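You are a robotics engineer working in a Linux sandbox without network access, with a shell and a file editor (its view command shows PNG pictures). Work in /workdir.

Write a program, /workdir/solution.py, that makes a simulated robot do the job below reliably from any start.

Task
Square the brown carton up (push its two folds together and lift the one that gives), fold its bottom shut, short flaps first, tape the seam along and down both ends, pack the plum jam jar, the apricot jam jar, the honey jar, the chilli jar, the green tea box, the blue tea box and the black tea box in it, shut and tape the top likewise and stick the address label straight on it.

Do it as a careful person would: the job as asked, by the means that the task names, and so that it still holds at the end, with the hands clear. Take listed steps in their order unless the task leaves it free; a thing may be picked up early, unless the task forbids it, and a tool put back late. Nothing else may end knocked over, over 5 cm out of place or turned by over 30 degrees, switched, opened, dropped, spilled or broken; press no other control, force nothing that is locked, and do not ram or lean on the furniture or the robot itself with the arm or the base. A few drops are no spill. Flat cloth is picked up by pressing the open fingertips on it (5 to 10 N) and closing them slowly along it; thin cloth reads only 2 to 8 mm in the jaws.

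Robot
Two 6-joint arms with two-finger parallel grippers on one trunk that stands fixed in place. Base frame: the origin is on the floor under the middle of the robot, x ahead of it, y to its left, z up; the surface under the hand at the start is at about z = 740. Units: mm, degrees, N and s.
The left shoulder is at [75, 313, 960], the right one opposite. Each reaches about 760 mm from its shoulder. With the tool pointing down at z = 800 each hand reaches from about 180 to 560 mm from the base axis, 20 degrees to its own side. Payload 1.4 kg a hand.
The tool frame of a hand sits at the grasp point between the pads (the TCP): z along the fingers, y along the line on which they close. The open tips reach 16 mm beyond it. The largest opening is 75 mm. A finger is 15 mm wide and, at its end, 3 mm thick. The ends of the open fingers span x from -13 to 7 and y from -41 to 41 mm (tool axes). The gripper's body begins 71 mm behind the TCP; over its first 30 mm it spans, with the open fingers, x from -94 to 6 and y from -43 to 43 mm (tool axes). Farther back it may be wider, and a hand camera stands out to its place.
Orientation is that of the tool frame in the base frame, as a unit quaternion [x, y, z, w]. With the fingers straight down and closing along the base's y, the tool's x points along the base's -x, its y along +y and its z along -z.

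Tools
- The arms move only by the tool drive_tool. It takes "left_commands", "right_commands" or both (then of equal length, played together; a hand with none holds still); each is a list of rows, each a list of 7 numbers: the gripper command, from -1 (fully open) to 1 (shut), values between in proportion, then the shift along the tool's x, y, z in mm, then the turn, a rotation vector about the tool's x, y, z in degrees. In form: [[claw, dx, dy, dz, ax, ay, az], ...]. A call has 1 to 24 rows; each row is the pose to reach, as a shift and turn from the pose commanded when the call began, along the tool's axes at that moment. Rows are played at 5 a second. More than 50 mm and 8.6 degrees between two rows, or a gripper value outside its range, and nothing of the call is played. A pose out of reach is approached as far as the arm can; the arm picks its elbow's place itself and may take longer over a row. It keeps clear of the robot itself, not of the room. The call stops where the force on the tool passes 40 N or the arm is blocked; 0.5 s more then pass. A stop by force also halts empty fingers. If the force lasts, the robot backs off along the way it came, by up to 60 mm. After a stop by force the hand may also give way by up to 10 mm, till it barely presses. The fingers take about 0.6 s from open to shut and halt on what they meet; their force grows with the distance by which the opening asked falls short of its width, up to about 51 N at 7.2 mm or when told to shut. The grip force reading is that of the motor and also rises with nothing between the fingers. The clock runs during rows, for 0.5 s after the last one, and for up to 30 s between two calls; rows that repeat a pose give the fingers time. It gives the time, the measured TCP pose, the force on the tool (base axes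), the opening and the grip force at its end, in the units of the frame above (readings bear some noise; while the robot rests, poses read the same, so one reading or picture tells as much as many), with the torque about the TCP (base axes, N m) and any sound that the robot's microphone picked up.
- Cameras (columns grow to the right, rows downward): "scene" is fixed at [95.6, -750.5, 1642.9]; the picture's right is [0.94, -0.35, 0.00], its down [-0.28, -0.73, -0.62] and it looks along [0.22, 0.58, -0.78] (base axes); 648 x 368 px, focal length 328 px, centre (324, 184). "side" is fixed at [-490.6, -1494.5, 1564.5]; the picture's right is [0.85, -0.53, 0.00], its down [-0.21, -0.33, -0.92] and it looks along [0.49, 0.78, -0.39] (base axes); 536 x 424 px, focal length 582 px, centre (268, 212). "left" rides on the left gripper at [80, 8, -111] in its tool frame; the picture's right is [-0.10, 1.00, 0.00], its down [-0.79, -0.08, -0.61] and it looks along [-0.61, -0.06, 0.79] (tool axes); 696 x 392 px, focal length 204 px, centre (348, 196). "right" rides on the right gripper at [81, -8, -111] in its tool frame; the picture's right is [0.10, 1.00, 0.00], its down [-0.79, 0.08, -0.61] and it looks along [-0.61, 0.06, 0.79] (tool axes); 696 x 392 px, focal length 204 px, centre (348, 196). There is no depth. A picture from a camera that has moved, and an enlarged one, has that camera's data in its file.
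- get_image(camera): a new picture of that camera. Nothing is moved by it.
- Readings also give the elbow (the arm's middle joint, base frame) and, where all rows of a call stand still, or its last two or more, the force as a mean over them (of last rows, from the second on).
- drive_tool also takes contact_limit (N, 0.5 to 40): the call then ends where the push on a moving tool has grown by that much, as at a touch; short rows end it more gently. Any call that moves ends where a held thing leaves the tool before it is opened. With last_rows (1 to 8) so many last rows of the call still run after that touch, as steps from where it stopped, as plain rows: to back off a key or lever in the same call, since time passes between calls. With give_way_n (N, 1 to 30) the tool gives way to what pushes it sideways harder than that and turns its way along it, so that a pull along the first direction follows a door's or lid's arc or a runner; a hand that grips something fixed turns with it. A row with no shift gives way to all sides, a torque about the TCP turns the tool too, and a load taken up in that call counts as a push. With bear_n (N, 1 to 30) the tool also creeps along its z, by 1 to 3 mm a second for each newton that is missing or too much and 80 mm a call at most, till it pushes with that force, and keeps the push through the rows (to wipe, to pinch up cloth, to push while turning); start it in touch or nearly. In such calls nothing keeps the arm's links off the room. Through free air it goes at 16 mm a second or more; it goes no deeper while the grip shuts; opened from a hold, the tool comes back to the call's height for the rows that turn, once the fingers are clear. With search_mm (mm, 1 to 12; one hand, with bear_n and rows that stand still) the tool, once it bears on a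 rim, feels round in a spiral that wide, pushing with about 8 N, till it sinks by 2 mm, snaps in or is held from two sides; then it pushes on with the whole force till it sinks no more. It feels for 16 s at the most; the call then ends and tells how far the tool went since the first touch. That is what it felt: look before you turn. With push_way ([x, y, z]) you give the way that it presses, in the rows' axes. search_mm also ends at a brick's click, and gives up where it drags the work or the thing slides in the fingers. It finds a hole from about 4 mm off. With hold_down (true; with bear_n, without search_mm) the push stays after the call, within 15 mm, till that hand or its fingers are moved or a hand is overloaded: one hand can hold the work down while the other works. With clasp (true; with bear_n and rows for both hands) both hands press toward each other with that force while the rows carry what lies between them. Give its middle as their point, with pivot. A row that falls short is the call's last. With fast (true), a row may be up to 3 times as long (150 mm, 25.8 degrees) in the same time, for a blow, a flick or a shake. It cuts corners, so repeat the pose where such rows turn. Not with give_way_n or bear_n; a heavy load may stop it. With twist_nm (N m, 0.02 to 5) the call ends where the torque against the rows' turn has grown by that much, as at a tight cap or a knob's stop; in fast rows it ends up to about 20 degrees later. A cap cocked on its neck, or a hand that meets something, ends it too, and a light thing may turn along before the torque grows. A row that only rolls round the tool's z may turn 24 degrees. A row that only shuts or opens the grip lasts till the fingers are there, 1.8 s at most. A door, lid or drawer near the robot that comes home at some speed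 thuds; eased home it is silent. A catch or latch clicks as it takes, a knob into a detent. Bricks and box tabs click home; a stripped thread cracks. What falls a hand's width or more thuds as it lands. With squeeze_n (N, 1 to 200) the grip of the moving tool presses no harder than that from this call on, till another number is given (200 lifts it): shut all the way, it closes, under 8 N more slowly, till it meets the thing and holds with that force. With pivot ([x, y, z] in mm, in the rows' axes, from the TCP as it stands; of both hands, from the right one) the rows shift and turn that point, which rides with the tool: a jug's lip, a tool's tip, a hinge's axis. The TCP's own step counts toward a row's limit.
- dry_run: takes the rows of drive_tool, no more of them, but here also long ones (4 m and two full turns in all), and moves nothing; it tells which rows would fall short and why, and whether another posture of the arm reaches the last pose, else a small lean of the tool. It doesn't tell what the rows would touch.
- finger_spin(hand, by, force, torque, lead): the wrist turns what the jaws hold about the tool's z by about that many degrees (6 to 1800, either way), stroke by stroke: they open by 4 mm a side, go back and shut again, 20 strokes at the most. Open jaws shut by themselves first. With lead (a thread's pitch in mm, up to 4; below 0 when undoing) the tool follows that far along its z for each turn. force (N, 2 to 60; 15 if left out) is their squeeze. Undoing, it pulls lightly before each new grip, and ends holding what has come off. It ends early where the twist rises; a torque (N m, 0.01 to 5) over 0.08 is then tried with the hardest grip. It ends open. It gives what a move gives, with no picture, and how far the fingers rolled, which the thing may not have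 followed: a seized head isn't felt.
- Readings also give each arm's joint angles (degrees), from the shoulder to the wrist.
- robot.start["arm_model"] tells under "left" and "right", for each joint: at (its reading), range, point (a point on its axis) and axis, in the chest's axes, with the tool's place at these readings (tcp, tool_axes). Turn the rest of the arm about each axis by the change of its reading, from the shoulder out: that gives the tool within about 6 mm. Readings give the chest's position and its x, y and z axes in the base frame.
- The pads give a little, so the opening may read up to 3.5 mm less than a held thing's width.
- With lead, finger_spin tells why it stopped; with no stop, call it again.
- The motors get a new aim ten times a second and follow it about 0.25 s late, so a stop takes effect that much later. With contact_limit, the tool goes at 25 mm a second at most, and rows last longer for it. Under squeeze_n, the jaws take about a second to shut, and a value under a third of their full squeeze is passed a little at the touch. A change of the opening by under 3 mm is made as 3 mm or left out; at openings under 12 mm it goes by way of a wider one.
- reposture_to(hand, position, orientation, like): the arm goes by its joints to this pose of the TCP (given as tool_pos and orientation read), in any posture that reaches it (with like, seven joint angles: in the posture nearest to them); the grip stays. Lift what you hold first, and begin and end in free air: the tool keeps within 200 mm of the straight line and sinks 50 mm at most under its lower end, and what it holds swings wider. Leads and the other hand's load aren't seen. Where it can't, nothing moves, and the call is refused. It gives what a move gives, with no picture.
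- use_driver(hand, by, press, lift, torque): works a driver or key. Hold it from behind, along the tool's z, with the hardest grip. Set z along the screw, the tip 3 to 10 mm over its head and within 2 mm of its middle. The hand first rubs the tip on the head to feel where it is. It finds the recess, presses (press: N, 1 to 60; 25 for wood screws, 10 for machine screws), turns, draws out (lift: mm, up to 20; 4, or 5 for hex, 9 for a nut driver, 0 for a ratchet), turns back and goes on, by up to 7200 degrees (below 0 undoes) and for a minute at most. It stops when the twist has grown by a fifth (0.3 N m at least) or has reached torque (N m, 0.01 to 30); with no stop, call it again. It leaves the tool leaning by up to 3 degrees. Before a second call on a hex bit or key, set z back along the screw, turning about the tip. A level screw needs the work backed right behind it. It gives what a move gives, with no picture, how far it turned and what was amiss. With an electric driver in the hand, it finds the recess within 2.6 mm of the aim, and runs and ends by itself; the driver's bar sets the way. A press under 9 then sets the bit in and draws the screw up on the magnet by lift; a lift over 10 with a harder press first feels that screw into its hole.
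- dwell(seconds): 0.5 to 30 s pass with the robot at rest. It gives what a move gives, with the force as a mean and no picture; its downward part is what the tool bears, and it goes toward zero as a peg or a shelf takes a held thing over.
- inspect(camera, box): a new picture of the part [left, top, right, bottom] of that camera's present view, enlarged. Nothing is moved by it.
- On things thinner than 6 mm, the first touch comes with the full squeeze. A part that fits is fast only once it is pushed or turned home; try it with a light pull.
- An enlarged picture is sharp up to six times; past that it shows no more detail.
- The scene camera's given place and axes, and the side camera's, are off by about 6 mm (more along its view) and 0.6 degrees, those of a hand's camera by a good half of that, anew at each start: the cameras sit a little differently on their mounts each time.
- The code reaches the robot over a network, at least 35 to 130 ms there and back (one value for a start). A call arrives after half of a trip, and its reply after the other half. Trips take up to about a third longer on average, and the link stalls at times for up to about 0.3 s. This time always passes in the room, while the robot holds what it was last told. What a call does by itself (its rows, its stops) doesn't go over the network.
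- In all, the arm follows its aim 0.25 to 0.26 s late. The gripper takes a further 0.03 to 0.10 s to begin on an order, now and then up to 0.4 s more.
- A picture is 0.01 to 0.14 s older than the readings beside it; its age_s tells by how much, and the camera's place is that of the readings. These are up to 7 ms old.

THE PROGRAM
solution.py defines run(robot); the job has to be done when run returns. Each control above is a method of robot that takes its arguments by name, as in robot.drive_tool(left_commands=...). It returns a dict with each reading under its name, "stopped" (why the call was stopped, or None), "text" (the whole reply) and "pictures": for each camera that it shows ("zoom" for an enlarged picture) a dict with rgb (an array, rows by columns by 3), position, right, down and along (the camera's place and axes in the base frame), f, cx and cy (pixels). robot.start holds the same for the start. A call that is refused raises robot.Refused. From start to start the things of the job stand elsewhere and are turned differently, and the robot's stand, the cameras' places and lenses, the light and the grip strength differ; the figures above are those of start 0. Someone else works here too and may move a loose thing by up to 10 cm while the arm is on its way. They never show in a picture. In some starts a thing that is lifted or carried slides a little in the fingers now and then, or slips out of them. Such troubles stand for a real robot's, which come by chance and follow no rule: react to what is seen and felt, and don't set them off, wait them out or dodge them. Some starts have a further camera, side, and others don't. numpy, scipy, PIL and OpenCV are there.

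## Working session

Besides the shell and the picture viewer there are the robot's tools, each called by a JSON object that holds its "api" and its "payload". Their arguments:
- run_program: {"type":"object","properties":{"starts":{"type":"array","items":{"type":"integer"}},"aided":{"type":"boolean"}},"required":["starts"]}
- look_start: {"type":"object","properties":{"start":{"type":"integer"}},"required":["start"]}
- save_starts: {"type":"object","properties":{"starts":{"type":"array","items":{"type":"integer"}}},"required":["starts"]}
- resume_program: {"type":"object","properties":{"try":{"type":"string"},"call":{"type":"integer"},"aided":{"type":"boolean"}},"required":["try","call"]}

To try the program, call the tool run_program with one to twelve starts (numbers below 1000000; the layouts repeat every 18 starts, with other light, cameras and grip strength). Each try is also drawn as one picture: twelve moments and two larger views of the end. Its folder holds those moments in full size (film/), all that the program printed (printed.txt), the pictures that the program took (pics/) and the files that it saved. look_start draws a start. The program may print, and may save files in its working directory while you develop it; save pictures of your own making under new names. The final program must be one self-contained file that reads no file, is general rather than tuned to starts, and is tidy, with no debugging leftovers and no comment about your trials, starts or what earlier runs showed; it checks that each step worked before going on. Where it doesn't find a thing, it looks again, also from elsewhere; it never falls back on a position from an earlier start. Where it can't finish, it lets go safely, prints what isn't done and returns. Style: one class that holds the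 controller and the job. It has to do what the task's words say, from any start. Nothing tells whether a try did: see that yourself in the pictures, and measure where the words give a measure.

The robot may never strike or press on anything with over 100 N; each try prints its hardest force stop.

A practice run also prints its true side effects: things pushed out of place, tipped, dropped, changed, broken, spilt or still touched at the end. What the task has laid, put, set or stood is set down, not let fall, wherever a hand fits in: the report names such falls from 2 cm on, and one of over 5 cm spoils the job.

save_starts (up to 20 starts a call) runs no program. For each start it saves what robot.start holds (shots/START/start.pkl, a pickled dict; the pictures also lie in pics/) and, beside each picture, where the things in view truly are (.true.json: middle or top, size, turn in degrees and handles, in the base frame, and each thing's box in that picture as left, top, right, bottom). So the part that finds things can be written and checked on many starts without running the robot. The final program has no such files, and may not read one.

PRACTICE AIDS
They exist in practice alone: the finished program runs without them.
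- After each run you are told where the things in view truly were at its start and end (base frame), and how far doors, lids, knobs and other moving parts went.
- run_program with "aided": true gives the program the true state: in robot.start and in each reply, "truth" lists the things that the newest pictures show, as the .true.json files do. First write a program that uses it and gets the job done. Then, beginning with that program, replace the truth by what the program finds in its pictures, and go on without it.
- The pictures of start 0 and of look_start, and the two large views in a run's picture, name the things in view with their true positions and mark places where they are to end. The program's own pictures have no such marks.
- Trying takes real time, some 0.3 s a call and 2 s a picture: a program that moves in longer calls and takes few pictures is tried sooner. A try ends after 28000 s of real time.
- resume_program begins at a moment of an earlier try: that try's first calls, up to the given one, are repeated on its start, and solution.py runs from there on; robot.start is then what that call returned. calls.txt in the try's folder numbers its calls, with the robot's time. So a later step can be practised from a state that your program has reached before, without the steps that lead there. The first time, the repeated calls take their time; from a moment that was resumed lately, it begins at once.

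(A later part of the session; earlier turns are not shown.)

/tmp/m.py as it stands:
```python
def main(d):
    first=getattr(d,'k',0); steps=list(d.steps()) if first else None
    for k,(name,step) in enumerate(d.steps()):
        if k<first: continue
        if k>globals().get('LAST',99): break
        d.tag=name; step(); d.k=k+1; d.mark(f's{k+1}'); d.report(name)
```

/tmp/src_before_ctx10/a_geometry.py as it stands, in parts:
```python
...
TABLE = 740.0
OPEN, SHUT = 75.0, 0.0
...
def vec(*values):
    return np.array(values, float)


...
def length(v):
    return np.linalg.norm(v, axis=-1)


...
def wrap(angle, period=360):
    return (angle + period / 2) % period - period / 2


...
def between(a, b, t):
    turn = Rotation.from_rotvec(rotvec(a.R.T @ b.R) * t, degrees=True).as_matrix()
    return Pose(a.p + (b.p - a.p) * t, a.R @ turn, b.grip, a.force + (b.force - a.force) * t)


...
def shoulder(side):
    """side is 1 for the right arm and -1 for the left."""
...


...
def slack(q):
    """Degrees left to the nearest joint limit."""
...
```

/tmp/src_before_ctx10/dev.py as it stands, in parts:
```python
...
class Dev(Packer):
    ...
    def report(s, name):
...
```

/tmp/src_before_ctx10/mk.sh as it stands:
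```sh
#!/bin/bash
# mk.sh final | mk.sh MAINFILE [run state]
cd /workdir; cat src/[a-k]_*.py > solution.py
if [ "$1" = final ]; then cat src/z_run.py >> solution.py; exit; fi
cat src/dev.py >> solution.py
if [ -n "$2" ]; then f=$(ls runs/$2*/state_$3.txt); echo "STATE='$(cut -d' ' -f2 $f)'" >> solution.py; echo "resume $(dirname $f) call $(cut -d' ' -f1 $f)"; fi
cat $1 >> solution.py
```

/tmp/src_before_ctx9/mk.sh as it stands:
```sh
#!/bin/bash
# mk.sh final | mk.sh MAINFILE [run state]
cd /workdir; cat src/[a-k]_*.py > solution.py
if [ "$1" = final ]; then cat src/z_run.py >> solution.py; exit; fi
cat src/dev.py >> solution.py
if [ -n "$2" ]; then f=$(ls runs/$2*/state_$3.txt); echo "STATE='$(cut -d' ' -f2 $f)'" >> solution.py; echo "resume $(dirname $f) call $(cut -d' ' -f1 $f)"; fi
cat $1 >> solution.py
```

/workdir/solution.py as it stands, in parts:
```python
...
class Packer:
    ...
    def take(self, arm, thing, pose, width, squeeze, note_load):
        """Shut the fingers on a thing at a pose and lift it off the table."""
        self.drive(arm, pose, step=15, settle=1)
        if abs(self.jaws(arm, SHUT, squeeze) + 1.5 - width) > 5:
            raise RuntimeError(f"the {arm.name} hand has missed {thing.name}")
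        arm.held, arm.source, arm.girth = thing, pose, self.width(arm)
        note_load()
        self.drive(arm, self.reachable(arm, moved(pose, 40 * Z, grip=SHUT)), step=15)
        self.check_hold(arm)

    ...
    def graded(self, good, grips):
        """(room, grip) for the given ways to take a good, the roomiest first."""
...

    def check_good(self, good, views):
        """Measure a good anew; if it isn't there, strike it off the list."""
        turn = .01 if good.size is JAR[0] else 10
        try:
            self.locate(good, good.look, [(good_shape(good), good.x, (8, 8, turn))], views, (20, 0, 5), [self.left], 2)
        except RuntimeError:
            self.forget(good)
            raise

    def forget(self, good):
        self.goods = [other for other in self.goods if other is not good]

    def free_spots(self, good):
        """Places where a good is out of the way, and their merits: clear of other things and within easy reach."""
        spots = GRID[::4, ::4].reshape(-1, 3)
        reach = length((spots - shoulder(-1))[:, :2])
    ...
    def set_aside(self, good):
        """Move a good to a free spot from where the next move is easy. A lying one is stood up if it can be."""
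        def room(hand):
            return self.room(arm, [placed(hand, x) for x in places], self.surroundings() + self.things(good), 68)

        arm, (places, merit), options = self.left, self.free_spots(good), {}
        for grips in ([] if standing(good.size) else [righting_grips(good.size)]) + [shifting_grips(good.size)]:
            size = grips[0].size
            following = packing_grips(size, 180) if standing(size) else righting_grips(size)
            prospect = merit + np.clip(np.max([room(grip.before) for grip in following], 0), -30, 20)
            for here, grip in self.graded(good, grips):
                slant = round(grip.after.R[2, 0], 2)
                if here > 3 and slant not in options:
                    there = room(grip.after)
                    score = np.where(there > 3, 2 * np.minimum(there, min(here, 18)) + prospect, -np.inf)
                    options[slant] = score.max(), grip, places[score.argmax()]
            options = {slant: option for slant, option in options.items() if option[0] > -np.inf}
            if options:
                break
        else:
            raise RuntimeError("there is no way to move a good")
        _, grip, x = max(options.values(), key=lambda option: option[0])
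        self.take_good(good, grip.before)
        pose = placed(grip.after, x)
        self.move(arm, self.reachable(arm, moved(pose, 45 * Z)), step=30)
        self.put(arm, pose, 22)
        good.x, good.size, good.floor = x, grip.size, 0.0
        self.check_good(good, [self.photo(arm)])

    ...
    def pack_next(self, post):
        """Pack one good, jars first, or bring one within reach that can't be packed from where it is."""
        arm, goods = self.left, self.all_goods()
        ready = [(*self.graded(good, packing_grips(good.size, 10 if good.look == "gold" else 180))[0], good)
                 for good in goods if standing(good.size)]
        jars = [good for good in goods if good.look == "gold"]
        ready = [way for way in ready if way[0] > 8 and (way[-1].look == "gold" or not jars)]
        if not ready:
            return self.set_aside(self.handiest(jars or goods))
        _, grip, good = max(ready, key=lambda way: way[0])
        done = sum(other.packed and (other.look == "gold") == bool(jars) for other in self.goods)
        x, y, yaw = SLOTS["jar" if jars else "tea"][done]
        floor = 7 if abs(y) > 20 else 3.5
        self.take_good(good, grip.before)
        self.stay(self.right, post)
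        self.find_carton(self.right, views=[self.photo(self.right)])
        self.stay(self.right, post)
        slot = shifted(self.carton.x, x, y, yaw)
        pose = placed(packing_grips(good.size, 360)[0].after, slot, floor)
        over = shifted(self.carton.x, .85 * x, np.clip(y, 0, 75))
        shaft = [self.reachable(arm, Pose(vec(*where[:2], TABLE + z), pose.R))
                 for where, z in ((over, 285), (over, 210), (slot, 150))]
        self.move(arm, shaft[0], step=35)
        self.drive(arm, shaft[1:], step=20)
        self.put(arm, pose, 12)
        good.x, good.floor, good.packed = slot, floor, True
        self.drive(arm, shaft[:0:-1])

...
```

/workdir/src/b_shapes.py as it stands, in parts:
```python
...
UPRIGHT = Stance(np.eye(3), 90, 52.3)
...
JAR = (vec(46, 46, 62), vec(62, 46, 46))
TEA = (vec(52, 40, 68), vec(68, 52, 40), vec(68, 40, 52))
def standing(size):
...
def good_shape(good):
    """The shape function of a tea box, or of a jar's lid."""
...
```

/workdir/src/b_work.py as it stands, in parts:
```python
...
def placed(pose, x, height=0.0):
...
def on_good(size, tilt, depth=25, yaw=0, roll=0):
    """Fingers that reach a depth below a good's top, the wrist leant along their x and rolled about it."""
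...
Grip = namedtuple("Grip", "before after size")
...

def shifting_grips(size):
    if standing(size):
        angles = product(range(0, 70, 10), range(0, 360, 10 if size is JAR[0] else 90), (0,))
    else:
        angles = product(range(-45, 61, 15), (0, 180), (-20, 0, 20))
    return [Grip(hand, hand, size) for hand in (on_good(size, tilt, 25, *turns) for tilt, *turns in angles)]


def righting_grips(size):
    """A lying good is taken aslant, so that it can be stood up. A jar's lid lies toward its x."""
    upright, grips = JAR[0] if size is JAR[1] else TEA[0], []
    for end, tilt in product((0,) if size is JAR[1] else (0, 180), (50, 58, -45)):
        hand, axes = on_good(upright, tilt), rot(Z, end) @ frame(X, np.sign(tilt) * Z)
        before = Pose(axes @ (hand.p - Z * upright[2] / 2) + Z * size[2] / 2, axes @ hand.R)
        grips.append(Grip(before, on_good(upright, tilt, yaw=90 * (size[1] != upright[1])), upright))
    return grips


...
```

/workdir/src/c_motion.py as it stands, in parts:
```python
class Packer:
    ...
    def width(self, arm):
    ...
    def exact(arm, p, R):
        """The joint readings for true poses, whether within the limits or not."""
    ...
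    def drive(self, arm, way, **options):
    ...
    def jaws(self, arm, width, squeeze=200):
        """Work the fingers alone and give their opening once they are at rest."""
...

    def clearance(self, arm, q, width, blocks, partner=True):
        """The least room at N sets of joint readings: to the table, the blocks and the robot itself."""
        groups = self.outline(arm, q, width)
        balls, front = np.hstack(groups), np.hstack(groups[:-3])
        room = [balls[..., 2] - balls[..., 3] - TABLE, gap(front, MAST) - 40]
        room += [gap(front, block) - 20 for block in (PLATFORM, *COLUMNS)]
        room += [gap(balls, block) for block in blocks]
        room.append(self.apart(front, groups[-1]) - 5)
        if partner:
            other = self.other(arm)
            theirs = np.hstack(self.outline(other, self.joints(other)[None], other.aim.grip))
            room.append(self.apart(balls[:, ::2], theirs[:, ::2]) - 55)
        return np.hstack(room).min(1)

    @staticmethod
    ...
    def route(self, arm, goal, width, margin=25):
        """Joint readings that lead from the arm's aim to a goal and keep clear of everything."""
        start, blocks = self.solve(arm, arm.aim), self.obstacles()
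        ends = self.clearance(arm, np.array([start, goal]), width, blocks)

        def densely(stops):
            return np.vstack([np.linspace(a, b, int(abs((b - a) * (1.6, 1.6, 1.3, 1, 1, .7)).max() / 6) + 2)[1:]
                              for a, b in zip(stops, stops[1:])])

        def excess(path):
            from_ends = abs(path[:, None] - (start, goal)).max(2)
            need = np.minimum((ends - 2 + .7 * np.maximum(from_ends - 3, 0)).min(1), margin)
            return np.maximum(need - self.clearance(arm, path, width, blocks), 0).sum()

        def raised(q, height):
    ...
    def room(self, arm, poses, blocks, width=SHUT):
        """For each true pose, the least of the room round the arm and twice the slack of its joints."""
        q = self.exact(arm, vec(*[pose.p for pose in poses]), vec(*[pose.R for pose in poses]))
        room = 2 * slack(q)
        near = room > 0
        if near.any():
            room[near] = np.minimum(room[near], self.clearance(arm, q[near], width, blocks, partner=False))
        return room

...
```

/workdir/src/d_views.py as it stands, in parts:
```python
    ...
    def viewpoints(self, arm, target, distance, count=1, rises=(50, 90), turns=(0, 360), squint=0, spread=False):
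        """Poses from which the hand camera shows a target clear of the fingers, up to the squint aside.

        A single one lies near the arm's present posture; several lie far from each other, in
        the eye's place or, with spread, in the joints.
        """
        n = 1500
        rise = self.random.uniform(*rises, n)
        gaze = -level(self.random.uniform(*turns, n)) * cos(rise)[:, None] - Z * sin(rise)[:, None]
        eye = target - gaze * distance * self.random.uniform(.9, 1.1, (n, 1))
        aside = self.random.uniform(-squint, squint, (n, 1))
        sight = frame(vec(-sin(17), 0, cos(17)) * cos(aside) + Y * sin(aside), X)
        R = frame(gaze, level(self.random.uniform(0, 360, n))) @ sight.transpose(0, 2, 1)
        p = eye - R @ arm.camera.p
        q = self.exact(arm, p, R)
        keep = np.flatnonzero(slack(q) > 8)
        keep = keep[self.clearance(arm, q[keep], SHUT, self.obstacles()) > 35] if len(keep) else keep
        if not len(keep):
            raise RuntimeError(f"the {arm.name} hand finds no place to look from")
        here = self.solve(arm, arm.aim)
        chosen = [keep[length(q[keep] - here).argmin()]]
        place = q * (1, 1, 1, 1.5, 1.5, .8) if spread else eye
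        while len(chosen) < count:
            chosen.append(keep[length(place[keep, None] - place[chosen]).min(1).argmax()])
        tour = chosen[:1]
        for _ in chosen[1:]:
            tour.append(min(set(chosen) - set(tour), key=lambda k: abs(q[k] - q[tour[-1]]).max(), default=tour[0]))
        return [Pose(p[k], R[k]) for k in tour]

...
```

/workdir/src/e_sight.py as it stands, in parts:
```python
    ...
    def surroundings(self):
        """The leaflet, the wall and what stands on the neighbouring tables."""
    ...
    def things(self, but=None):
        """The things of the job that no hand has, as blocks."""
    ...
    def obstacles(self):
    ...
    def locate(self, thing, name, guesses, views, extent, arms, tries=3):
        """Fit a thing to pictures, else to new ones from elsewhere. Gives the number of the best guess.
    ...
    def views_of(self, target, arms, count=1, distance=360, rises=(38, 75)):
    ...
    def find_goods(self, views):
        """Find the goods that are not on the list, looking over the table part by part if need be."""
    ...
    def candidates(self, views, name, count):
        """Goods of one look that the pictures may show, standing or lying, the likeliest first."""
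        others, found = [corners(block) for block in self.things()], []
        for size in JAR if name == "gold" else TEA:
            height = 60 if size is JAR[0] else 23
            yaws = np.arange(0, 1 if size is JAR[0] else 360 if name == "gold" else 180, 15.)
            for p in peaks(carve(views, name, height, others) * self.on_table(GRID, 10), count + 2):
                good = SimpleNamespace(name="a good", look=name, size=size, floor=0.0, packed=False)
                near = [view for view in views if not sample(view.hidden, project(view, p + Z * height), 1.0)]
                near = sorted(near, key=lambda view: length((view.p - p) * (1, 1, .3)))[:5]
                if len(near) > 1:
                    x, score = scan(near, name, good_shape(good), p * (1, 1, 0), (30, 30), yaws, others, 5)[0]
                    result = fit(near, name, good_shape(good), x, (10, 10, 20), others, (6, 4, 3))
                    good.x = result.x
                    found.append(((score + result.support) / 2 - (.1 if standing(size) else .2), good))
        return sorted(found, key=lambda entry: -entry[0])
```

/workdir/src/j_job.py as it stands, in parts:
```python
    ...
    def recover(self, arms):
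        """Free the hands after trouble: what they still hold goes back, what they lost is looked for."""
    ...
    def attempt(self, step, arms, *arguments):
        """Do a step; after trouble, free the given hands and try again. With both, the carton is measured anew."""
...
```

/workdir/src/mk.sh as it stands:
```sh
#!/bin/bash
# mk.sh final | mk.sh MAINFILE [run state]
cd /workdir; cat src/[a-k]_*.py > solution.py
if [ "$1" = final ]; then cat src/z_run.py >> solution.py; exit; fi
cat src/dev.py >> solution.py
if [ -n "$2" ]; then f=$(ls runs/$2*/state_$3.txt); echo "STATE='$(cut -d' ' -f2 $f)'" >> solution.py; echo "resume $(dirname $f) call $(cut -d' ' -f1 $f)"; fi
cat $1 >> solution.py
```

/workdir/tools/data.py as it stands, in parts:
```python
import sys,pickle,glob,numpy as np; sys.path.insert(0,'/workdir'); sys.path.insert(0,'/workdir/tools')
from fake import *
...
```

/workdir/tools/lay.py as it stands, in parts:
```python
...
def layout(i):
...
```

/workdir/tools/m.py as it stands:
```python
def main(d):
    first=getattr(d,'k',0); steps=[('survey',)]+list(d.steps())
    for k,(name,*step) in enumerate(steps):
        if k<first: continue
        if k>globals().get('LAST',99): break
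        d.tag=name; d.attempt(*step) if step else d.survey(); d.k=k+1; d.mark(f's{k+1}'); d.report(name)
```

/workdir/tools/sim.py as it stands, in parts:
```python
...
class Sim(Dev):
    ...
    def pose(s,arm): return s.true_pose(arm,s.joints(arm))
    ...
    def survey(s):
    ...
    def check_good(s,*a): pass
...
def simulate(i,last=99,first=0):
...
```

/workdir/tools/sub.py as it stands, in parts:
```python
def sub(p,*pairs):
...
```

```bash
cd /workdir; cat tools/sub.py; cat > /tmp/e.py <<'E'
import sys; sys.path.insert(0,'/workdir/tools')
from sub import *
sub('c_motion','''    def clearance(self, arm, q, width, blocks, partner=True):
        """The least room at N sets of joint readings: to the table, the blocks and the robot itself."""''',
'''    def clearances(self, arm, q, width, blocks, partner=True):
        """The room at N sets of joint readings to each of: the table, the robot's own parts and the blocks."""''',
'''        return np.hstack(room).min(1)
''','''        return np.stack([each.min(1) for each in room], 1)
''',
'''        ends = self.clearance(arm, np.array([start, goal]), width, blocks)
''','''        ends = self.clearances(arm, np.array([start, goal]), width, blocks)
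        ends = np.minimum(ends, np.maximum(ends.min(1, keepdims=True), 10))
''',
'''            from_ends = abs(path[:, None] - (start, goal)).max(2)
            need = np.minimum((ends - 2 + .7 * np.maximum(from_ends - 3, 0)).min(1), margin)
            return np.maximum(need - self.clearance(arm, path, width, blocks), 0).sum()
''','''            """Near its ends a path may be as close to a thing as they are."""
            points = np.vstack([path, (path + np.vstack([start, path[:-1]])) / 2])
            from_ends = abs(points[:, None] - (start, goal)).max(2, keepdims=True)
            need = np.minimum((ends - 2 + .7 * np.maximum(from_ends - 3, 0)).min(1), margin)
            return np.maximum(need - self.clearances(arm, points, width, blocks), 0).max(1).sum() / 2
''',
'''self.clearance(arm, q[near], width, blocks, partner=False))''','''self.clearances(arm, q[near], width, blocks, False).min(1))''')
sub('d_views','''keep[self.clearance(arm, q[keep], SHUT, self.obstacles()) > 35]''','''keep[self.clearances(arm, q[keep], SHUT, self.obstacles()).min(1) > 35]''')
sub('f_goods','''self.drive(arm, shaft[:0:-1])''','''self.drive(arm, shaft[::-1])''')
between('f_goods','    def check_good(self','    def forget(self','''    def check_good(self, good, views):
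        """Measure a good anew. If the pictures don't show it so, it is looked for from several sides."""
        guess = good_shape(good), good.x, (8, 8, .01 if good.size is JAR[0] else 10)
        try:
            self.locate(good, good.look, [guess], views, (20, 0, 5), [self.left], 1)
        except RuntimeError:
            self.forget(good)
            self.find_goods(self.views_of(vec(*good.x[:2], TABLE + 30), [self.left], 3))
            found = self.goods[-1]
            if found.look != good.look or found.size is not good.size or length(found.x[:2] - good.x[:2]) > 22:
                raise RuntimeError("a good is not as it was")
            turn = 0 if good.size is JAR[0] else wrap(found.x[2] - good.x[2], 360 if good.look == "gold" else 180)
            good.x, self.goods[-1] = vec(*found.x[:2], good.x[2] + turn), good

''')
sub('e_sight','''                    found.append(((score + result.support) / 2 - (.1 if standing(size) else .2), good))''',
'''                    doubt = .1 if standing(size) else .13 if self.surveyed else .2
                    found.append(((score + result.support) / 2 - doubt, good))''')
E
python /tmp/e.py; grep -n "clearance(" src/*.py tools/*.py | cut -c1-160; grep -n "def wrap" -A3 src/a_geometry.py; cat tools/s.sh
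```

```text
def sub(p,*pairs):
    p='/workdir/src/'+p.removesuffix('.py')+'.py' if '/' not in p else p; s=open(p).read()
    for a,b in zip(pairs[::2],pairs[1::2]):
        assert s.count(a)==1,(p,a,s.count(a)); s=s.replace(a,b)
    open(p,'w').write(s)
def between(p,a,b,new):
    p='/workdir/src/'+p.removesuffix('.py')+'.py' if '/' not in p else p; s=open(p).read(); assert s.count(a)==1,(a,s.count(a)); i=s.index(a); j=s.index(b,i) if b else len(s)
    open(p,'w').write(s[:i]+new+s[j:])
tools/lib.py:177:def clearance(d,h,pose,w,B,skip=()):
57:def wrap(angle, period=360):
58-    return (angle + period / 2) % period - period / 2
59-
60-
#!/bin/bash
cd /workdir; timeout 570 python3 tools/sim.py "$@" | sed 's/crease_short_flaps:[0-9]* r miss [34]mm[^;]*; //g; s/fold_bottom:[0-9]* l miss 3mm 5deg[^;]*//' | grep -v ': $' | grep -v "${H:-zzz}"
```

```bash
cd /workdir; src/mk.sh tools/m.py; (tools/s.sh 0 1 2 3 4 5 > /tmp/o1 &  tools/s.sh 12 13 14 15 16 17 > /tmp/o2; wait); cat /tmp/o1 /tmp/o2 | cut -c1-260
```

```text
layout 0 {'near': 220, 'middle': -150} C [ 363.3 -123.4   16. ] G [ 356. -427.    8.] L [ 339. -589.   -1.]
   gun [ 356. -427.    8.] -> [ 540. -420.  -80.]
   aside plum jam jar [339. 149. -44.] -> [380. 380.   0.]
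   aside green tea box [ 441.  155. -108.] -> [520. 340.  60.]
   aside black tea box [ 574.    5. -152.] -> [280. 400. 340.]
 3 shutting and taping the bottom t=601 cpu=3: crease_short_flaps:1637 r miss 5mm 12deg q=[-6 22 67 86 60 79]; hold_short_flaps:1652 l links 46; fold_near_bottom_flap:1707 l miss 3mm 5deg q=[ 40 -15 160 -42  78  58]
   aside blue tea box [619. 256.  93.] -> [540. 280.  80.]
 8 shutting and taping the top t=1111 cpu=2: fold_top:1740 l links 50; fold_top:1741 l links 51; shut_far_flap:1672 l cam 62; tape:1869 l links 51
   gun [ 540. -420.  -80.] -> [ 356. -427.    8.]
  [437|0] label in hand 0 support 1.00
  label 0 1.0 carton [420. -50.   2.] {'name': 'address label', 'centre': [339.0, -590.0, 815.0], 'size': [76.0, 114.0, 0.0], 'yaw': -91.0, 'tilt': 0, 'foot_top_z': [814.0, 816.0]}
 total 1258 calls 457
layout 1 {'near': 165, 'middle': 55} C [362.6  85.    0. ] G [ 283. -229.    0.] L [ 413. -355.    0.]
   gun [ 283. -229.    0.] -> [ 540. -460.   50.]
   aside green tea box [ 472.  347. -115.] -> [360. 440. 100.]
   aside black tea box [352. 324.  82.] -> [320. 580. 120.]
 1 squaring the carton up t=268 cpu=3: take_gun:1784 r cam 61
 3 shutting and taping the bottom t=579 cpu=4: crease_short_flaps:1637 r miss 5mm 12deg q=[-6 22 67 86 60 79]; hold_short_flaps:1652 l links 46; fold_near_bottom_flap:1707 l miss 3mm 5deg q=[ 40 -15 160 -42  78  58]
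 8 shutting and taping the top t=1093 cpu=2: fold_top:1740 l links 50; fold_top:1741 l links 51; shut_far_flap:1672 l cam 62; tape:1869 l links 51
   gun [ 540. -460.   50.] -> [ 283. -229.    0.]
  [418|0] label in hand 0 support 1.00
  label 0 1.0 carton [420.  14.   2.] {'name': 'address label', 'centre': [413.0, -355.0, 815.0], 'size': [76.0, 114.0, 0.0], 'yaw': -90.0, 'tilt': 0, 'foot_top_z': [814.0, 816.0], 'box': [0, 226, 42, 255]}
 total 1252 calls 439
layout 2 {'near': 265, 'middle': 0} C [462.6  35.    0. ] G [ 383. -279.    0.] L [ 513. -405.    0.]
   gun [ 383. -279.    0.] -> [ 380. -360. -100.]
   aside black tea box [541. 305.  89.] -> [460. 560. 140.]
   aside chilli jar [461. 327. 172.] -> [340. 540. 120.]
 3 shutting and taping the bottom t=562 cpu=4: crease_short_flaps:1637 r miss 5mm 12deg q=[-6 22 67 86 60 79]; hold_short_flaps:1652 l links 46; fold_near_bottom_flap:1707 l miss 3mm 5deg q=[ 40 -15 160 -42  78  58]
   aside honey jar [637. 310. -25.] -> [540. 300. 260.]
   aside green tea box [ 546.  477. -180.] -> [500. 480. 100.]
 8 shutting and taping the top t=1106 cpu=2: fold_top:1740 l links 50; fold_top:1741 l links 51; shut_far_flap:1672 l cam 62; tape:1869 l links 51
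   gun [ 380. -360. -100.] -> [ 383. -279.    0.]
  [426|0] label in hand 0 support 1.00
  label 0 1.0 carton [420. -36.   2.] {'name': 'address label', 'centre': [513.0, -405.0, 815.0], 'size': [76.0, 114.0, 0.0], 'yaw': -90.0, 'tilt': 0, 'foot_top_z': [814.0, 816.0], 'box': [55, 245, 101, 276]}
 total 1253 calls 446
layout 3 {'near': 265, 'middle': -45} C [463.1 -19.4  21. ] G [ 399. -276.  -10.] L [ 502. -470.    8.]
   gun [ 399. -276.  -10.] -> [ 380. -340. -110.]
   aside honey jar [ 648.   29. -112.] -> [500. 380. 260.]
   aside apricot jam jar [ 368.  267. -163.] -> [340. 320.  80.]
 3 shutting and taping the bottom t=566 cpu=4: crease_short_flaps:1637 r miss 5mm 12deg q=[-6 22 67 86 60 79]; hold_short_flaps:1652 l links 46; fold_near_bottom_flap:1707 l miss 3mm 5deg q=[ 40 -15 160 -42  78  58]
   aside black tea box [600. 419. -43.] -> [520. 420. 260.]
   aside green tea box [702. 288. 160.] -> [540. 300. 100.]
 8 shutting and taping the top t=1122 cpu=3: fold_top:1740 l links 50; fold_top:1741 l links 51; shut_far_flap:1672 l cam 62; tape:1869 l links 51
   gun [ 380. -340. -110.] -> [ 399. -276.  -10.]
  [430|0] label in hand 0 support 1.00
  label 0 1.0 carton [420. -50.   2.] {'name': 'address label', 'centre': [502.0, -470.0, 815.0], 'size': [76.0, 114.0, 0.0], 'yaw': -82.0, 'tilt': 0, 'foot_top_z': [814.0, 816.0]}
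 total 1272 calls 450
layout 4 {'near': 215, 'middle': -45} C [385.3 -20.8  23. ] G [ 333. -310.    4.] L [ 576. -469.  -19.]
   gun [ 333. -310.    4.] -> [ 380. -440.   40.]
   aside plum jam jar [ 350.  286. -109.] -> [340. 520. 140.]
 3 shutting and taping the bottom t=554 cpu=4: crease_short_flaps:1637 r miss 5mm 12deg q=[-6 22 67 86 60 79]; hold_short_flaps:1652 l links 46; fold_near_bottom_flap:1707 l miss 3mm 5deg q=[ 40 -15 160 -42  78  58]
   aside green tea box [581. 392.  -6.] -> [520. 400.  80.]
 8 shutting and taping the top t=1079 cpu=2: fold_top:1740 l links 50; fold_top:1741 l links 51; shut_far_flap:1672 l cam 62; tape:1869 l links 51
   gun [ 380. -440.   40.] -> [ 333. -310.    4.]
  [414|0] label in hand 0 support 1.00
  label 0 1.0 carton [420. -50.   2.] {'name': 'address label', 'centre': [575.0, -469.0, 815.0], 'size': [76.0, 114.0, 0.0], 'yaw': -109.0, 'tilt': 0, 'foot_top_z': [814.0, 816.0], 'box': [45, 254, 95, 278]}
 total 1224 calls 434
layout 5 {'near': 265, 'middle': 0} C [429.8  19.2   5. ] G [ 389. -274.    3.] L [ 466. -423.  -20.]
   gun [ 389. -274.    3.] -> [ 300. -460.   60.]
   aside plum jam jar [363. 280. -54.] -> [480. 560. 300.]
   aside blue tea box [444. 362.  90.] -> [320. 280.   0.]
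 3 shutting and taping the bottom t=571 cpu=5: crease_short_flaps:1637 r miss 5mm 12deg q=[-6 22 67 86 60 79]; hold_short_flaps:1652 l links 46; fold_near_bottom_flap:1707 l miss 3mm 5deg q=[ 40 -15 160 -42  78  58]
   aside green tea box [550. 292. -44.] -> [540. 300.  80.]
 8 shutting and taping the top t=1107 cpu=2: fold_top:1740 l links 50; fold_top:1741 l links 51; shut_far_flap:1672 l cam 62; tape:1869 l links 51
   gun [ 300. -460.   60.] -> [ 389. -274.    3.]
  [419|0] label in hand 0 support 1.00
  label 0 1.0 carton [420.  -24.4   2. ] {'name': 'address label', 'centre': [466.0, -423.0, 815.0], 'size': [76.0, 114.0, 0.0], 'yaw': -110.0, 'tilt': 0, 'foot_top_z': [814.0, 816.0]}
 total 1249 calls 439
layout 12 {'near': np.float64(165.0), 'middle': np.float64(-85.0)} C [383.8 -68.8   5. ] G [ 319. -371.    3.] L [ 369. -512.  -20.]
   gun [ 319. -371.    3.] -> [ 540. -380.  -80.]
   aside black tea box [ 298.  209. -153.] -> [460. 340.   0.]
   aside apricot jam jar [191.  32.  66.] -> [260. 420.   0.]
 1 squaring the carton up t=263 cpu=3: take:1291 l body -1
 3 shutting and taping the bottom t=570 cpu=3: crease_short_flaps:1637 r miss 5mm 12deg q=[-6 22 67 86 60 79]; hold_short_flaps:1652 l links 46; fold_near_bottom_flap:1707 l miss 3mm 5deg q=[ 40 -15 160 -42  78  58]
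   aside plum jam jar [199. 187. -71.] -> [360. 260. 200.]
 6 packing t=872 cpu=4: take:1286 l cam 53
 8 shutting and taping the top t=1096 cpu=2: fold_top:1740 l links 50; fold_top:1741 l links 51; shut_far_flap:1672 l cam 62; tape:1869 l links 51
   gun [ 540. -380.  -80.] -> [ 319. -371.    3.]
  [424|0] label in hand 0 support 1.00
  label 0 1.0 carton [420. -50.   2.] {'name': 'address label', 'centre': [369.0, -512.0, 815.0], 'size': [76.0, 114.0, 0.0], 'yaw': -110.0, 'tilt': 0, 'foot_top_z': [814.0, 816.0]}
 total 1242 calls 444
layout 13 {'near': np.float64(280.0), 'middle': np.float64(5.0)} C [462.6  35.    0. ] G [ 383. -279.    0.] L [ 513. -405.    0.]
   gun [ 383. -279.    0.] -> [ 380. -360. -100.]
   aside black tea box [533. 327.  30.] -> [520. 400.  80.]
   aside green tea box [649.  94.  85.] -> [400. 400.  40.]
 3 shutting and taping the bottom t=568 cpu=4: crease_short_flaps:1637 r miss 5mm 12deg q=[-6 22 67 86 60 79]; hold_short_flaps:1652 l links 46; fold_near_bottom_flap:1707 l miss 3mm 5deg q=[ 40 -15 160 -42  78  58]
   aside chilli jar [640. 175. 151.] -> [520. 180.  60.]
   aside honey jar [ 683.  284. -160.] -> [540. 280. 260.]
   aside blue tea box [ 625.  387. -177.] -> [520. 380. 100.]
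 8 shutting and taping the top t=1157 cpu=2: fold_top:1740 l links 50; fold_top:1741 l links 51; shut_far_flap:1672 l cam 62; tape:1869 l links 51
   gun [ 380. -360. -100.] -> [ 383. -279.    0.]
  [442|0] label in hand 0 support 1.00
  label 0 1.0 carton [420. -36.   2.] {'name': 'address label', 'centre': [513.0, -405.0, 815.0], 'size': [76.0, 114.0, 0.0], 'yaw': -90.0, 'tilt': 0, 'foot_top_z': [814.0, 816.0], 'box': [0, 291, 22, 302]}
 total 1305 calls 462
layout 14 {'near': np.float64(315.0), 'middle': np.float64(-10.0)} C [512.6  35.    0. ] G [ 433. -279.    0.] L [ 563. -405.    0.]
   gun [ 433. -279.    0.] -> [ 440. -320. -110.]
   aside chilli jar [695. 157. -34.] -> [460. 540. 320.]
   aside honey jar [540. 272. -94.] -> [360. 560. 300.]
 3 shutting and taping the bottom t=572 cpu=4: crease_short_flaps:1637 r miss 5mm 13deg q=[-6 26 61 86 60 80]; hold_short_flaps:1652 l links 47; fold_near_bottom_flap:1707 l miss 2mm 4deg q=[ 39  -7 160 -53  77  60]
   aside black tea box [679. 366. -71.] -> [540. 320. 260.]
14 packing simulate:91 pack:1447 attempt:47 pack_next:1420 set_aside:82 set_aside:1388 there is no way to move a good
15 survey simulate:91 survey:36 15
layout 16 {'near': np.float64(220.0), 'middle': np.float64(10.0)} C [390.8  31.2  19. ] G [ 337. -284.    5.] L [ 421. -445.   -4.]
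   gun [ 337. -284.    5.] -> [ 540. -320.  -70.]
   aside honey jar [369. 288. -71.] -> [280. 480.   0.]
 3 shutting and taping the bottom t=544 cpu=3: crease_short_flaps:1637 r miss 5mm 12deg q=[-6 22 67 86 60 79]; hold_short_flaps:1652 l links 46; fold_near_bottom_flap:1707 l miss 3mm 5deg q=[ 40 -15 160 -42  78  58]
   aside blue tea box [582. 191.  72.] -> [520. 200.  60.]
   aside black tea box [ 451.  553. -121.] -> [460. 560. 280.]
 8 shutting and taping the top t=1102 cpu=2: fold_top:1740 l links 50; fold_top:1741 l links 51; shut_far_flap:1672 l cam 62; tape:1869 l links 51
   gun [ 540. -320.  -70.] -> [ 337. -284.    5.]
  [429|0] label in hand 0 support 1.00
  label 0 1.0 carton [420.  -30.1   2. ] {'name': 'address label', 'centre': [421.0, -445.0, 815.0], 'size': [76.0, 114.0, 0.0], 'yaw': -94.0, 'tilt': 0, 'foot_top_z': [814.0, 816.0]}
 total 1255 calls 450
layout 17 {'near': np.float64(260.0), 'middle': np.float64(-50.0)} C [467.3  10.1 -13. ] G [ 353. -335.    4.] L [ 444. -462.   -3.]
   gun [ 353. -335.    4.] -> [ 300. -480.   70.]
   aside green tea box [292.  94. -91.] -> [320. 400.   0.]
   aside blue tea box [ 547.  285. -168.] -> [500. 480. 280.]
 1 squaring the carton up t=271 cpu=3: square_up:1503 l miss 3mm 7deg q=[ 7 46 43 86 57 -3]
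 3 shutting and taping the bottom t=579 cpu=4: crease_short_flaps:1637 r miss 5mm 12deg q=[-6 22 67 86 60 79]; hold_short_flaps:1652 l links 46; fold_near_bottom_flap:1707 l miss 3mm 5deg q=[ 40 -15 160 -42  78  58]
   aside black tea box [677. 331. -37.] -> [540. 300.  80.]
 8 shutting and taping the top t=1115 cpu=2: fold_top:1740 l links 50; fold_top:1741 l links 51; shut_far_flap:1672 l cam 62; tape:1869 l links 51
   gun [ 300. -480.   70.] -> [ 353. -335.    4.]
  [420|0] label in hand 0 support 1.00
  label 0 1.0 carton [420. -50.   2.] {'name': 'address label', 'centre': [444.0, -462.0, 815.0], 'size': [76.0, 114.0, 0.0], 'yaw': -93.0, 'tilt': 0, 'foot_top_z': [814.0, 816.0], 'box': [0, 235, 39, 262]}
 total 1258 calls 440
```

```bash
cd /workdir; cat > /tmp/r3.py <<'E'
import sys; sys.path.insert(0,'/workdir'); sys.path.insert(0,'/workdir/tools')
from sim import *
import io,contextlib
with contextlib.redirect_stdout(io.StringIO()): d=simulate(14)
for g in d.goods:
    if not g.packed:
        r=d.graded(g,shifting_grips(g.size)); print(g.name,g.x,length((g.x-shoulder(-1))[:2]),[(round(a),round(np.degrees(np.arccos(-b.before.R[2,2])))) for a,b in r[:5]])
        gr=r[0][1]; pose=placed(gr.before,g.x); q=d.exact(d.left,pose.p,pose.R); print(q,slack(q), d.clearances(d.left,q[None],70,d.surroundings()+d.things(g),False).round()[0])
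print(d.carton.x, vars(d.table))
from lay import layout
for i in range(18):
    T=layout(i); print(i,sorted([round(length((vec(*t['centre'])-shoulder(-1))[:2])) for k,t in T.items() if k.endswith((' jar','tea box'))])[::-1], [ (t['centre'][:2],k[0]) for k,t in T.items() if k.endswith((' jar','tea box')) and t['centre'][0]>700])
E
python /tmp/r3.py
```

```text
green tea box [ 752.  257. -130.] 693.3346955114824 [(-16, 60), (-17, 10), (-17, 0), (-17, 0), (-17, 0)]
[ -3.9  89.3  14.   24.2  52.9 -25.7] -8.022450622772316 [  33.  586.  412.  711.  435.   32.  149.  238. 1005.  204.  298.  179.  187.  210.  256.  119.   72.  200.  176.  181.  202.  237.  215.  242.  116.   71.  199.  546.  681.  756.  573.  182.]
[430.   80.9  59.4   0.    0.    0.    0.    0. ] {'near': np.float64(315.0), 'middle': np.float64(-10.0)}
0 [593, 561, 475, 408, 362, 317, 242] []
1 [496, 418, 415, 293, 285, 222, 156] []
2 [577, 517, 481, 402, 396, 282, 244] []
3 [647, 642, 553, 517, 385, 374, 309] [([702.0, 288.0], 'g')]
4 [550, 530, 491, 429, 385, 290, 252] []
5 [518, 490, 419, 390, 389, 309, 304] []
6 [567, 550, 405, 390, 355, 315, 218] []
7 [615, 588, 488, 449, 410, 345, 324] []
8 [681, 585, 505, 482, 435, 354, 346] [([735.0, 208.0], 'c')]
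9 [665, 587, 533, 451, 382, 298, 294] [([725.0, 286.0], 'h')]
10 [689, 617, 566, 411, 404, 332, 314] [([749.0, 303.0], 'g')]
11 [518, 425, 418, 344, 217, 216, 187] []
12 [421, 338, 310, 299, 255, 188, 179] []
13 [624, 623, 593, 572, 474, 440, 310] []
14 [693, 651, 623, 481, 446, 343, 334] [([752.0, 257.0], 'g')]
15 [623, 571, 482, 420, 386, 290, 290] []
16 [533, 466, 461, 365, 364, 309, 236] []
17 [618, 534, 487, 381, 380, 310, 264] []
```

```bash
cd /workdir; grep -n "def grips_for" -A22 /tmp/src_before_ctx10/*.py | cut -c20-200 | head -40; grep -n "range(0, 70\|range(0, 6" /tmp/src_before_ctx10/*.py | cut -c1-220
```

```text
/tmp/src_before_ctx10/f_goods.py:134:        for room, axes, hand in self.grips(good, range(0, 70, 10), 25):
/tmp/src_before_ctx10/f_goods.py:168:                               key=lambda good: self.grips(good, range(0, 70, 20), 25)[0][0]))
/tmp/src_before_ctx10/f_goods.py:178:            return self.set_aside(max(jars or goods, key=lambda good: self.grips(good, range(0, 70, 20), 25)[0][0]))
```

```bash
cd /workdir; grep -n "def grips" -A18 /tmp/src_before_ctx10/f_goods.py | cut -c1-200; cat > /tmp/r4.py <<'E'
import sys; sys.path.insert(0,'/workdir'); sys.path.insert(0,'/workdir/tools')
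from sim import *
d=Sim(14); d.survey(); d.goods=[]; d.carton.x=vec(430,81,59,0,0,0,0,0); d.carton.stance=UPRIGHT
# reach of tea boxes at each radius and yaw, with and without roll
for name,angles in (('now',list(product(range(0,70,10),range(0,360,90),(0,)))),('roll',list(product(range(0,70,10),range(0,360,90),(0,-20,20)))),('roll35',list(product(range(0,70,10),range(0,360,90),(0,-20,20,-35,35)))),('skew',list(product(range(0,70,10),[a+b for a in range(0,360,90) for b in(0,-20,20)],(0,)))),('skew15',list(product(range(0,70,10),[a+b for a in range(0,360,90) for b in(0,-15,15)],(0,)))),('skew30',list(product(range(0,70,10),[a+b for a in range(0,360,90) for b in(0,-15,15,-30,30)],(0,))))):
    grips=[Grip(h,h,TEA[0]) for h in (on_good(TEA[0],t,25,*u) for t,*u in angles)]
    print(name)
    for r in (640,670,690,710,730):
        row=[]
        for yaw in range(0,91,15):
            g=SimpleNamespace(name='g',look='green',size=TEA[0],floor=0.,packed=False,x=vec(60+r,300,yaw)); row.append(round(d.graded(g,grips)[0][0]))
        print('  ',r,row)
E
python /tmp/r4.py
```

```text
78:    def grips(self, good, tilts, depth, packing=False):
79-        """The ways to take a good, the roomiest first: room, its axes as it would stand, the hand in them."""
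80-        if not standing(good):
81-            yaws, tilts, axes = (0,) if good.look == "gold" else (0, 180), (50, 58), frame(X, Z)
82-        else:
83-            yaws, axes = range(0, 360, 10 if good.look == "gold" else 180 if packing else 90), np.eye(3)
84-        ways = [(rot(Z, yaw) @ axes, on_good(good.size.max() / 2, tilt, depth)) for yaw, tilt in product(yaws, tilts)]
85-        poses = [self.hand_on(good, *way) for way in ways]
86-        blocks = self.surroundings() + self.things(good)
87-        room = np.minimum(self.room(self.left, poses, blocks, 70), self.room(self.left, [
88-            self.reachable(self.left, moved(pose, 45 * Z)) for pose in poses], blocks, 70))
89-        return sorted(((each, *way) for each, way in zip(room, ways)), key=lambda way: -way[0])
90-
91-    @staticmethod
92-    def hand_on(good, axes, hand):
93-        return placed(Pose(axes @ hand.p, axes @ hand.R), good.x, good.floor + good.size[2] / 2)
94-
95-    def take_good(self, good, axes, hand):
96-        arm, was = self.left, good.x
now
   640 [48, 47, 47, 32, 47, 47, 48]
   670 [48, 45, 32, 10, 32, 45, 48]
   690 [32, 32, 32, -17, 33, 32, 32]
   710 [33, 33, -17, -17, -17, 33, 33]
   730 [-17, -17, -17, -17, -17, -17, -17]
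roll
   640 [48, 47, 47, 36, 47, 47, 48]
   670 [48, 45, 36, 35, 36, 45, 48]
   690 [35, 36, 36, 35, 36, 36, 35]
   710 [33, 33, 30, 15, 36, 36, 33]
   730 [-17, 22, 9, -17, 9, 22, -17]
roll35
   640 [48, 47, 47, 36, 47, 47, 48]
   670 [48, 45, 36, 35, 36, 45, 48]
   690 [35, 36, 36, 35, 36, 36, 35]
   710 [33, 33, 30, 29, 36, 36, 33]
   730 [-17, 29, 29, 28, 29, 26, -17]
skew
   640 [48, 48, 48, 47, 48, 48, 48]
   670 [48, 48, 48, 32, 48, 48, 48]
   690 [32, 32, 32, 32, 33, 32, 32]
   710 [33, 33, 33, 7, 33, 33, 33]
   730 [-17, -17, -17, -17, -17, -17, -17]
skew15
   640 [48, 48, 47, 47, 47, 48, 48]
   670 [48, 48, 45, 32, 45, 48, 48]
   690 [32, 32, 32, 33, 33, 33, 32]
   710 [33, 33, 33, -17, 33, 33, 33]
   730 [-17, -17, -17, -17, -17, -17, -17]
skew30
   640 [48, 48, 48, 47, 48, 48, 48]
   670 [48, 48, 48, 45, 48, 48, 48]
   690 [33, 32, 33, 33, 33, 33, 33]
   710 [33, 33, 33, 33, 33, 33, 33]
   730 [-17, -17, -17, -17, -17, -17, -17]
```

```bash
cd /workdir; cat > /tmp/e.py <<'E'
import sys; sys.path.insert(0,'/workdir/tools')
from sub import *
between('b_work','def shifting_grips(size):','def righting_grips','''def shifting_grips(size, skews=(0,)):
    """Any grip that keeps a good as it is. A skew one turns a box a little as the fingers shut."""
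    yaws = [yaw + skew for yaw in range(0, 360, 10 if size is JAR[0] else 90 if standing(size) else 180) for skew in skews]
    angles = product(range(0, 70, 10), yaws, (0,)) if standing(size) else product(range(-45, 61, 15), yaws, (-20, 0, 20))
    return [Grip(hand, hand, size) for hand in (on_good(size, tilt, 25, *turns) for tilt, *turns in angles)]


''')
sub('f_goods','''        for grips in ([] if standing(good.size) else [righting_grips(good.size)]) + [shifting_grips(good.size)]:
''','''        kinds = [shifting_grips(good.size), shifting_grips(good.size, (-20, 20))]
        for grips in kinds if standing(good.size) else [righting_grips(good.size), *kinds]:
''','''        if abs(self.jaws(arm, SHUT, squeeze) + 1.5 - width) > 5:''','''        if not -6.5 < self.jaws(arm, SHUT, squeeze) - width < 9:''',
'''thing, pose, self.width(arm)''','''thing, pose, min(self.width(arm), width)''')
E
python /tmp/e.py; src/mk.sh tools/m.py; tools/s.sh 14 10 8 | grep -v "^ [38] " | cut -c1-200
cat > /tmp/m2.py <<'E'
def main(d):
    d.recover([d.left]); d.tag='packing'; d.attempt(d.pack,[d.left]); d.report('packed')
E
src/mk.sh /tmp/m2.py 073_start61 t579
```

```text
layout 14 {'near': np.float64(315.0), 'middle': np.float64(-10.0)} C [512.6  35.    0. ] G [ 433. -279.    0.] L [ 563. -405.    0.]
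   gun [ 433. -279.    0.] -> [ 440. -320. -110.]
   aside chilli jar [695. 157. -34.] -> [460. 540. 320.]
   aside honey jar [540. 272. -94.] -> [360. 560. 300.]
   aside black tea box [679. 366. -71.] -> [540. 320. 260.]
   aside green tea box [ 752.  257. -130.] -> [540. 300. 260.]
   gun [ 440. -320. -110.] -> [ 433. -279.    0.]
  [426|0] label in hand 0 support 1.00
  label 0 1.0 carton [430. -36.   2.] {'name': 'address label', 'centre': [563.0, -405.0, 815.0], 'size': [76.0, 114.0, 0.0], 'yaw': -90.0, 'tilt': 0, 'foot_top_z': [814.0, 816.0], 'box': [0, 265, 42,
 total 1255 calls 446
layout 10 {'near': np.float64(265.0), 'middle': np.float64(0.0)} C [471.7  45.7 -14. ] G [ 352. -259.   -2.] L [ 561. -427.   -9.]
   gun [ 352. -259.   -2.] -> [ 340. -320.  -70.]
   aside black tea box [471. 311. 103.] -> [480. 400.   0.]
   aside plum jam jar [ 373.  320. -142.] -> [500. 500. 280.]
   aside honey jar [674. 235. -27.] -> [320. 540.   0.]
 1 squaring the carton up t=289 cpu=4: square_up:1478 l miss 3mm 7deg q=[ -6  57  41  86  59 -19]; square_up:1503 l miss 4mm 9deg q=[  1  53  44  86  51 -13]; find_carton:1190 l miss 2mm 4deg q=[ 4 44
   aside blue tea box [610. 432.  28.] -> [520. 420.  80.]
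   aside green tea box [749. 303.  -2.] -> [540. 300.  80.]
   gun [ 340. -320.  -70.] -> [ 352. -259.   -2.]
  [443|0] label in hand 0 support 1.00
  label 0 1.0 carton [420.  -20.4   2. ] {'name': 'address label', 'centre': [561.0, -427.0, 815.0], 'size': [76.0, 114.0, 0.0], 'yaw': -99.0, 'tilt': 0, 'foot_top_z': [814.0, 816.0], 'box': [107, 289
 total 1297 calls 464
layout 8 {'near': np.float64(310.0), 'middle': np.float64(-100.0)} C [477.  -77.9  11. ] G [ 444. -401.    4.] L [ 558. -545.  -34.]
   gun [ 444. -401.    4.] -> [ 420. -500.   40.]
   aside apricot jam jar [406. 225.  -8.] -> [400. 460. 280.]
   aside chilli jar [735. 208.  67.] -> [480. 240.   0.]
   aside green tea box [531. 401. -26.] -> [520. 400.  80.]
   aside black tea box [ 633.  183. -123.] -> [520. 240. 240.]
   gun [ 420. -500.   40.] -> [ 444. -401.    4.]
  [429|0] label in hand 0 support 1.00
  label 0 1.0 carton [425. -50.   2.] {'name': 'address label', 'centre': [558.0, -545.0, 815.0], 'size': [76.0, 114.0, 0.0], 'yaw': -124.0, 'tilt': 0, 'foot_top_z': [814.0, 816.0], 'box': [0, 234, 14
 total 1265 calls 449
resume runs/073_start61 call 579
```

{"api": "resume_program", "payload": {"try": "073_start61", "call": 579, "aided": true}}

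```text
start 61: the program ran to its end; ended at 1307 s after 65 calls; force stops 0; side effects: none; picture: runs/075_start61/film.png
truly, at the start (base frame, mm): brown carton middle [406.0, 73.0, 742.0], turned -84.0 degrees; plum jam jar middle [402.0, 344.0, 771.0], turned 80.0 degrees; brown carton inside top [361.0, 69.0, 828.0], turned -84.0 degrees; apricot jam jar middle [382.0, 265.0, 771.0], turned 22.0 degrees; honey jar middle [503.0, 375.0, 771.0], turned 83.0 degrees; chilli jar middle [545.0, 247.0, 771.0], turned 113.0 degrees; green tea box middle [468.0, 256.0, 774.0], turned 6.0 degrees; blue tea box middle [669.0, 217.0, 774.0], turned -124.0 degrees; black tea box middle [648.0, 313.0, 774.0], turned 52.0 degrees; address label middle [443.0, -494.0, 815.0], turned -55.0 degrees; brown carton back bottom flap middle [329.0, -105.0, 752.0], turned to 0.0 degrees (shut 90.0, open 0.0); brown carton front bottom flap middle [312.0, 64.0, 742.0], turned to 0.0 degrees (shut 90.0, open 0.0); brown carton right bottom flap middle [336.0, -139.0, 745.0], turned to -0.0 degrees (shut 90.0, open 0.0); brown carton left bottom flap middle [313.0, 100.0, 749.0], turned to 0.0 degrees (shut 90.0, open 0.0); brown carton back wall middle [422.0, -96.0, 752.0], turned to 178.0 degrees (shut 90.0, open 0.0); brown carton right wall middle [426.0, -131.0, 745.0], turned to 2.0 degrees (shut 90.0, open 0.0)
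truly, at the end (base frame, mm): brown carton middle [336.0, -46.0, 792.0], turned 140.0 degrees; brown carton inside top [392.0, 20.0, 748.0], turned 140.0 degrees; apricot jam jar middle [325.0, 80.0, 778.0], turned 56.0 degrees; chilli jar middle [382.0, 94.0, 778.0], turned 87.0 degrees; green tea box middle [423.0, 55.0, 777.0], turned -129.0 degrees; blue tea box middle [327.0, 24.0, 781.0], turned 50.0 degrees; black tea box middle [367.0, -12.0, 777.0], turned -131.0 degrees; address label middle [443.0, -494.0, 815.0], turned -55.0 degrees; brown carton right top flap middle [298.0, 99.0, 882.0], turned to 0.2 degrees (shut 90.0, open 0.0); brown carton back top flap middle [446.0, 88.0, 886.0], turned to -0.4 degrees (shut 90.0, open 0.0); brown carton front top flap middle [336.0, -46.0, 886.0], turned to 1.1 degrees (shut 90.0, open 0.0); brown carton right wall middle [298.0, 100.0, 792.0], turned to 89.1 degrees (shut 90.0, open 0.0); label feeder middle [464.0, -479.0, 777.0], turned -55.0 degrees; brown carton left top flap middle [484.0, -58.0, 882.0], turned to -0.0 degrees (shut 90.0, open 0.0); brown carton back wall middle [446.0, 88.0, 792.0], turned to 90.9 degrees (shut 90.0, open 0.0); brown carton right bottom flap middle [331.0, 72.0, 745.0], turned to 89.7 degrees (shut 90.0, open 0.0)
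truly, parts that move: brown carton back bottom flap turns from 90 (shut) to 0 (open) degrees: 0 at the start, 0 to 90 on the way, 90 at the end; brown carton front bottom flap turns from 90 (shut) to 0 (open) degrees: 0 at the start, 0 to 90.1 on the way, 90 at the end; brown carton right bottom flap turns from 90 (shut) to 0 (open) degrees: -0 at the start, -0 to 89.8 on the way, 89.7 at the end; brown carton left bottom flap turns from 90 (shut) to 0 (open) degrees: 0 at the start, 0 to 0 on the way, 0 at the end; brown carton back wall turns from 90 (shut) to 0 (open) degrees: 178 at the start, 90.9 to 178 on the way, 90.9 at the end; brown carton right wall turns from 90 (shut) to 0 (open) degrees: 2 at the start, 2 to 89.1 on the way, 89.1 at the end; brown carton back top flap turns from 90 (shut) to 0 (open) degrees: -0.4 at the start, -0.4 to -0.4 on the way, -0.4 at the end; brown carton right top flap turns from 90 (shut) to 0 (open) degrees: 0.2 at the start, 0.2 to 0.2 on the way, 0.2 at the end
```

```bash
cd /workdir; cut -c1-200 runs/075_start61/printed.txt | grep -v "^ *$"
```

```text
[579] trouble t=1193 l p=[ 418.   103.9 1027.8] e=[-133.  -199.     5.6] r=[-37.3   4.2  94.1] F=[ 0.1 -0.1  0.3] w=39.2 q=[27 30 54 81 88 17]
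[579] trouble t=1193 r p=[ 279.7 -144.9 1076.8] e=[-0.6  3.  10.1] r=[ 1.2 -1.6  0.2] F=[ 0.3  0.  -0.9] w=0.0 q=[ 20 -14  99  68  65   0]
  ## 580 left hand out of reach, approached as far as the arm can: row 1 (row 1: joint 4 at its end (1 is at the shoulder); short by 6.0 mm and 1.0 degrees)
  [593|1] black [539 304 252] d=[0 0 0] s=0.86 k=0/1 black e=[-3.  2.] z=774 yaw e=1
  [599|2] carton [393  24  50   0   0   1  -4   0] d=[-2  2  0] s=0.92 k=0/1 true [391.  21. 792.] yaw 50 wall 89 bb90 fb90 lb90 rb90 bt0 ft1 lt0 rt0
  [610|3] blue [668 216  56] d=[ 0 -2  3] s=0.86 k=0/1 blue e=[-1. -1.] z=774 yaw e=0
  [625|4] blue [518 218  62] d=[-2 -2  2] s=0.75 k=0/1 blue e=[-0.  0.] z=774 yaw e=3
  [627|5] blue [516 219  60] d=[-1  1 -2] s=0.90 k=0/1 blue e=[-2.  1.] z=774 yaw e=1
  [633|6] carton [393  23  50   1   0   1  -3   0] d=[0 0 0] s=0.92 k=0/1 true [391.  21. 792.] yaw 50 wall 89 bb90 fb90 lb90 rb90 bt0 ft1 lt0 rt0
== packed: n=644 t=1307 shots=6
```

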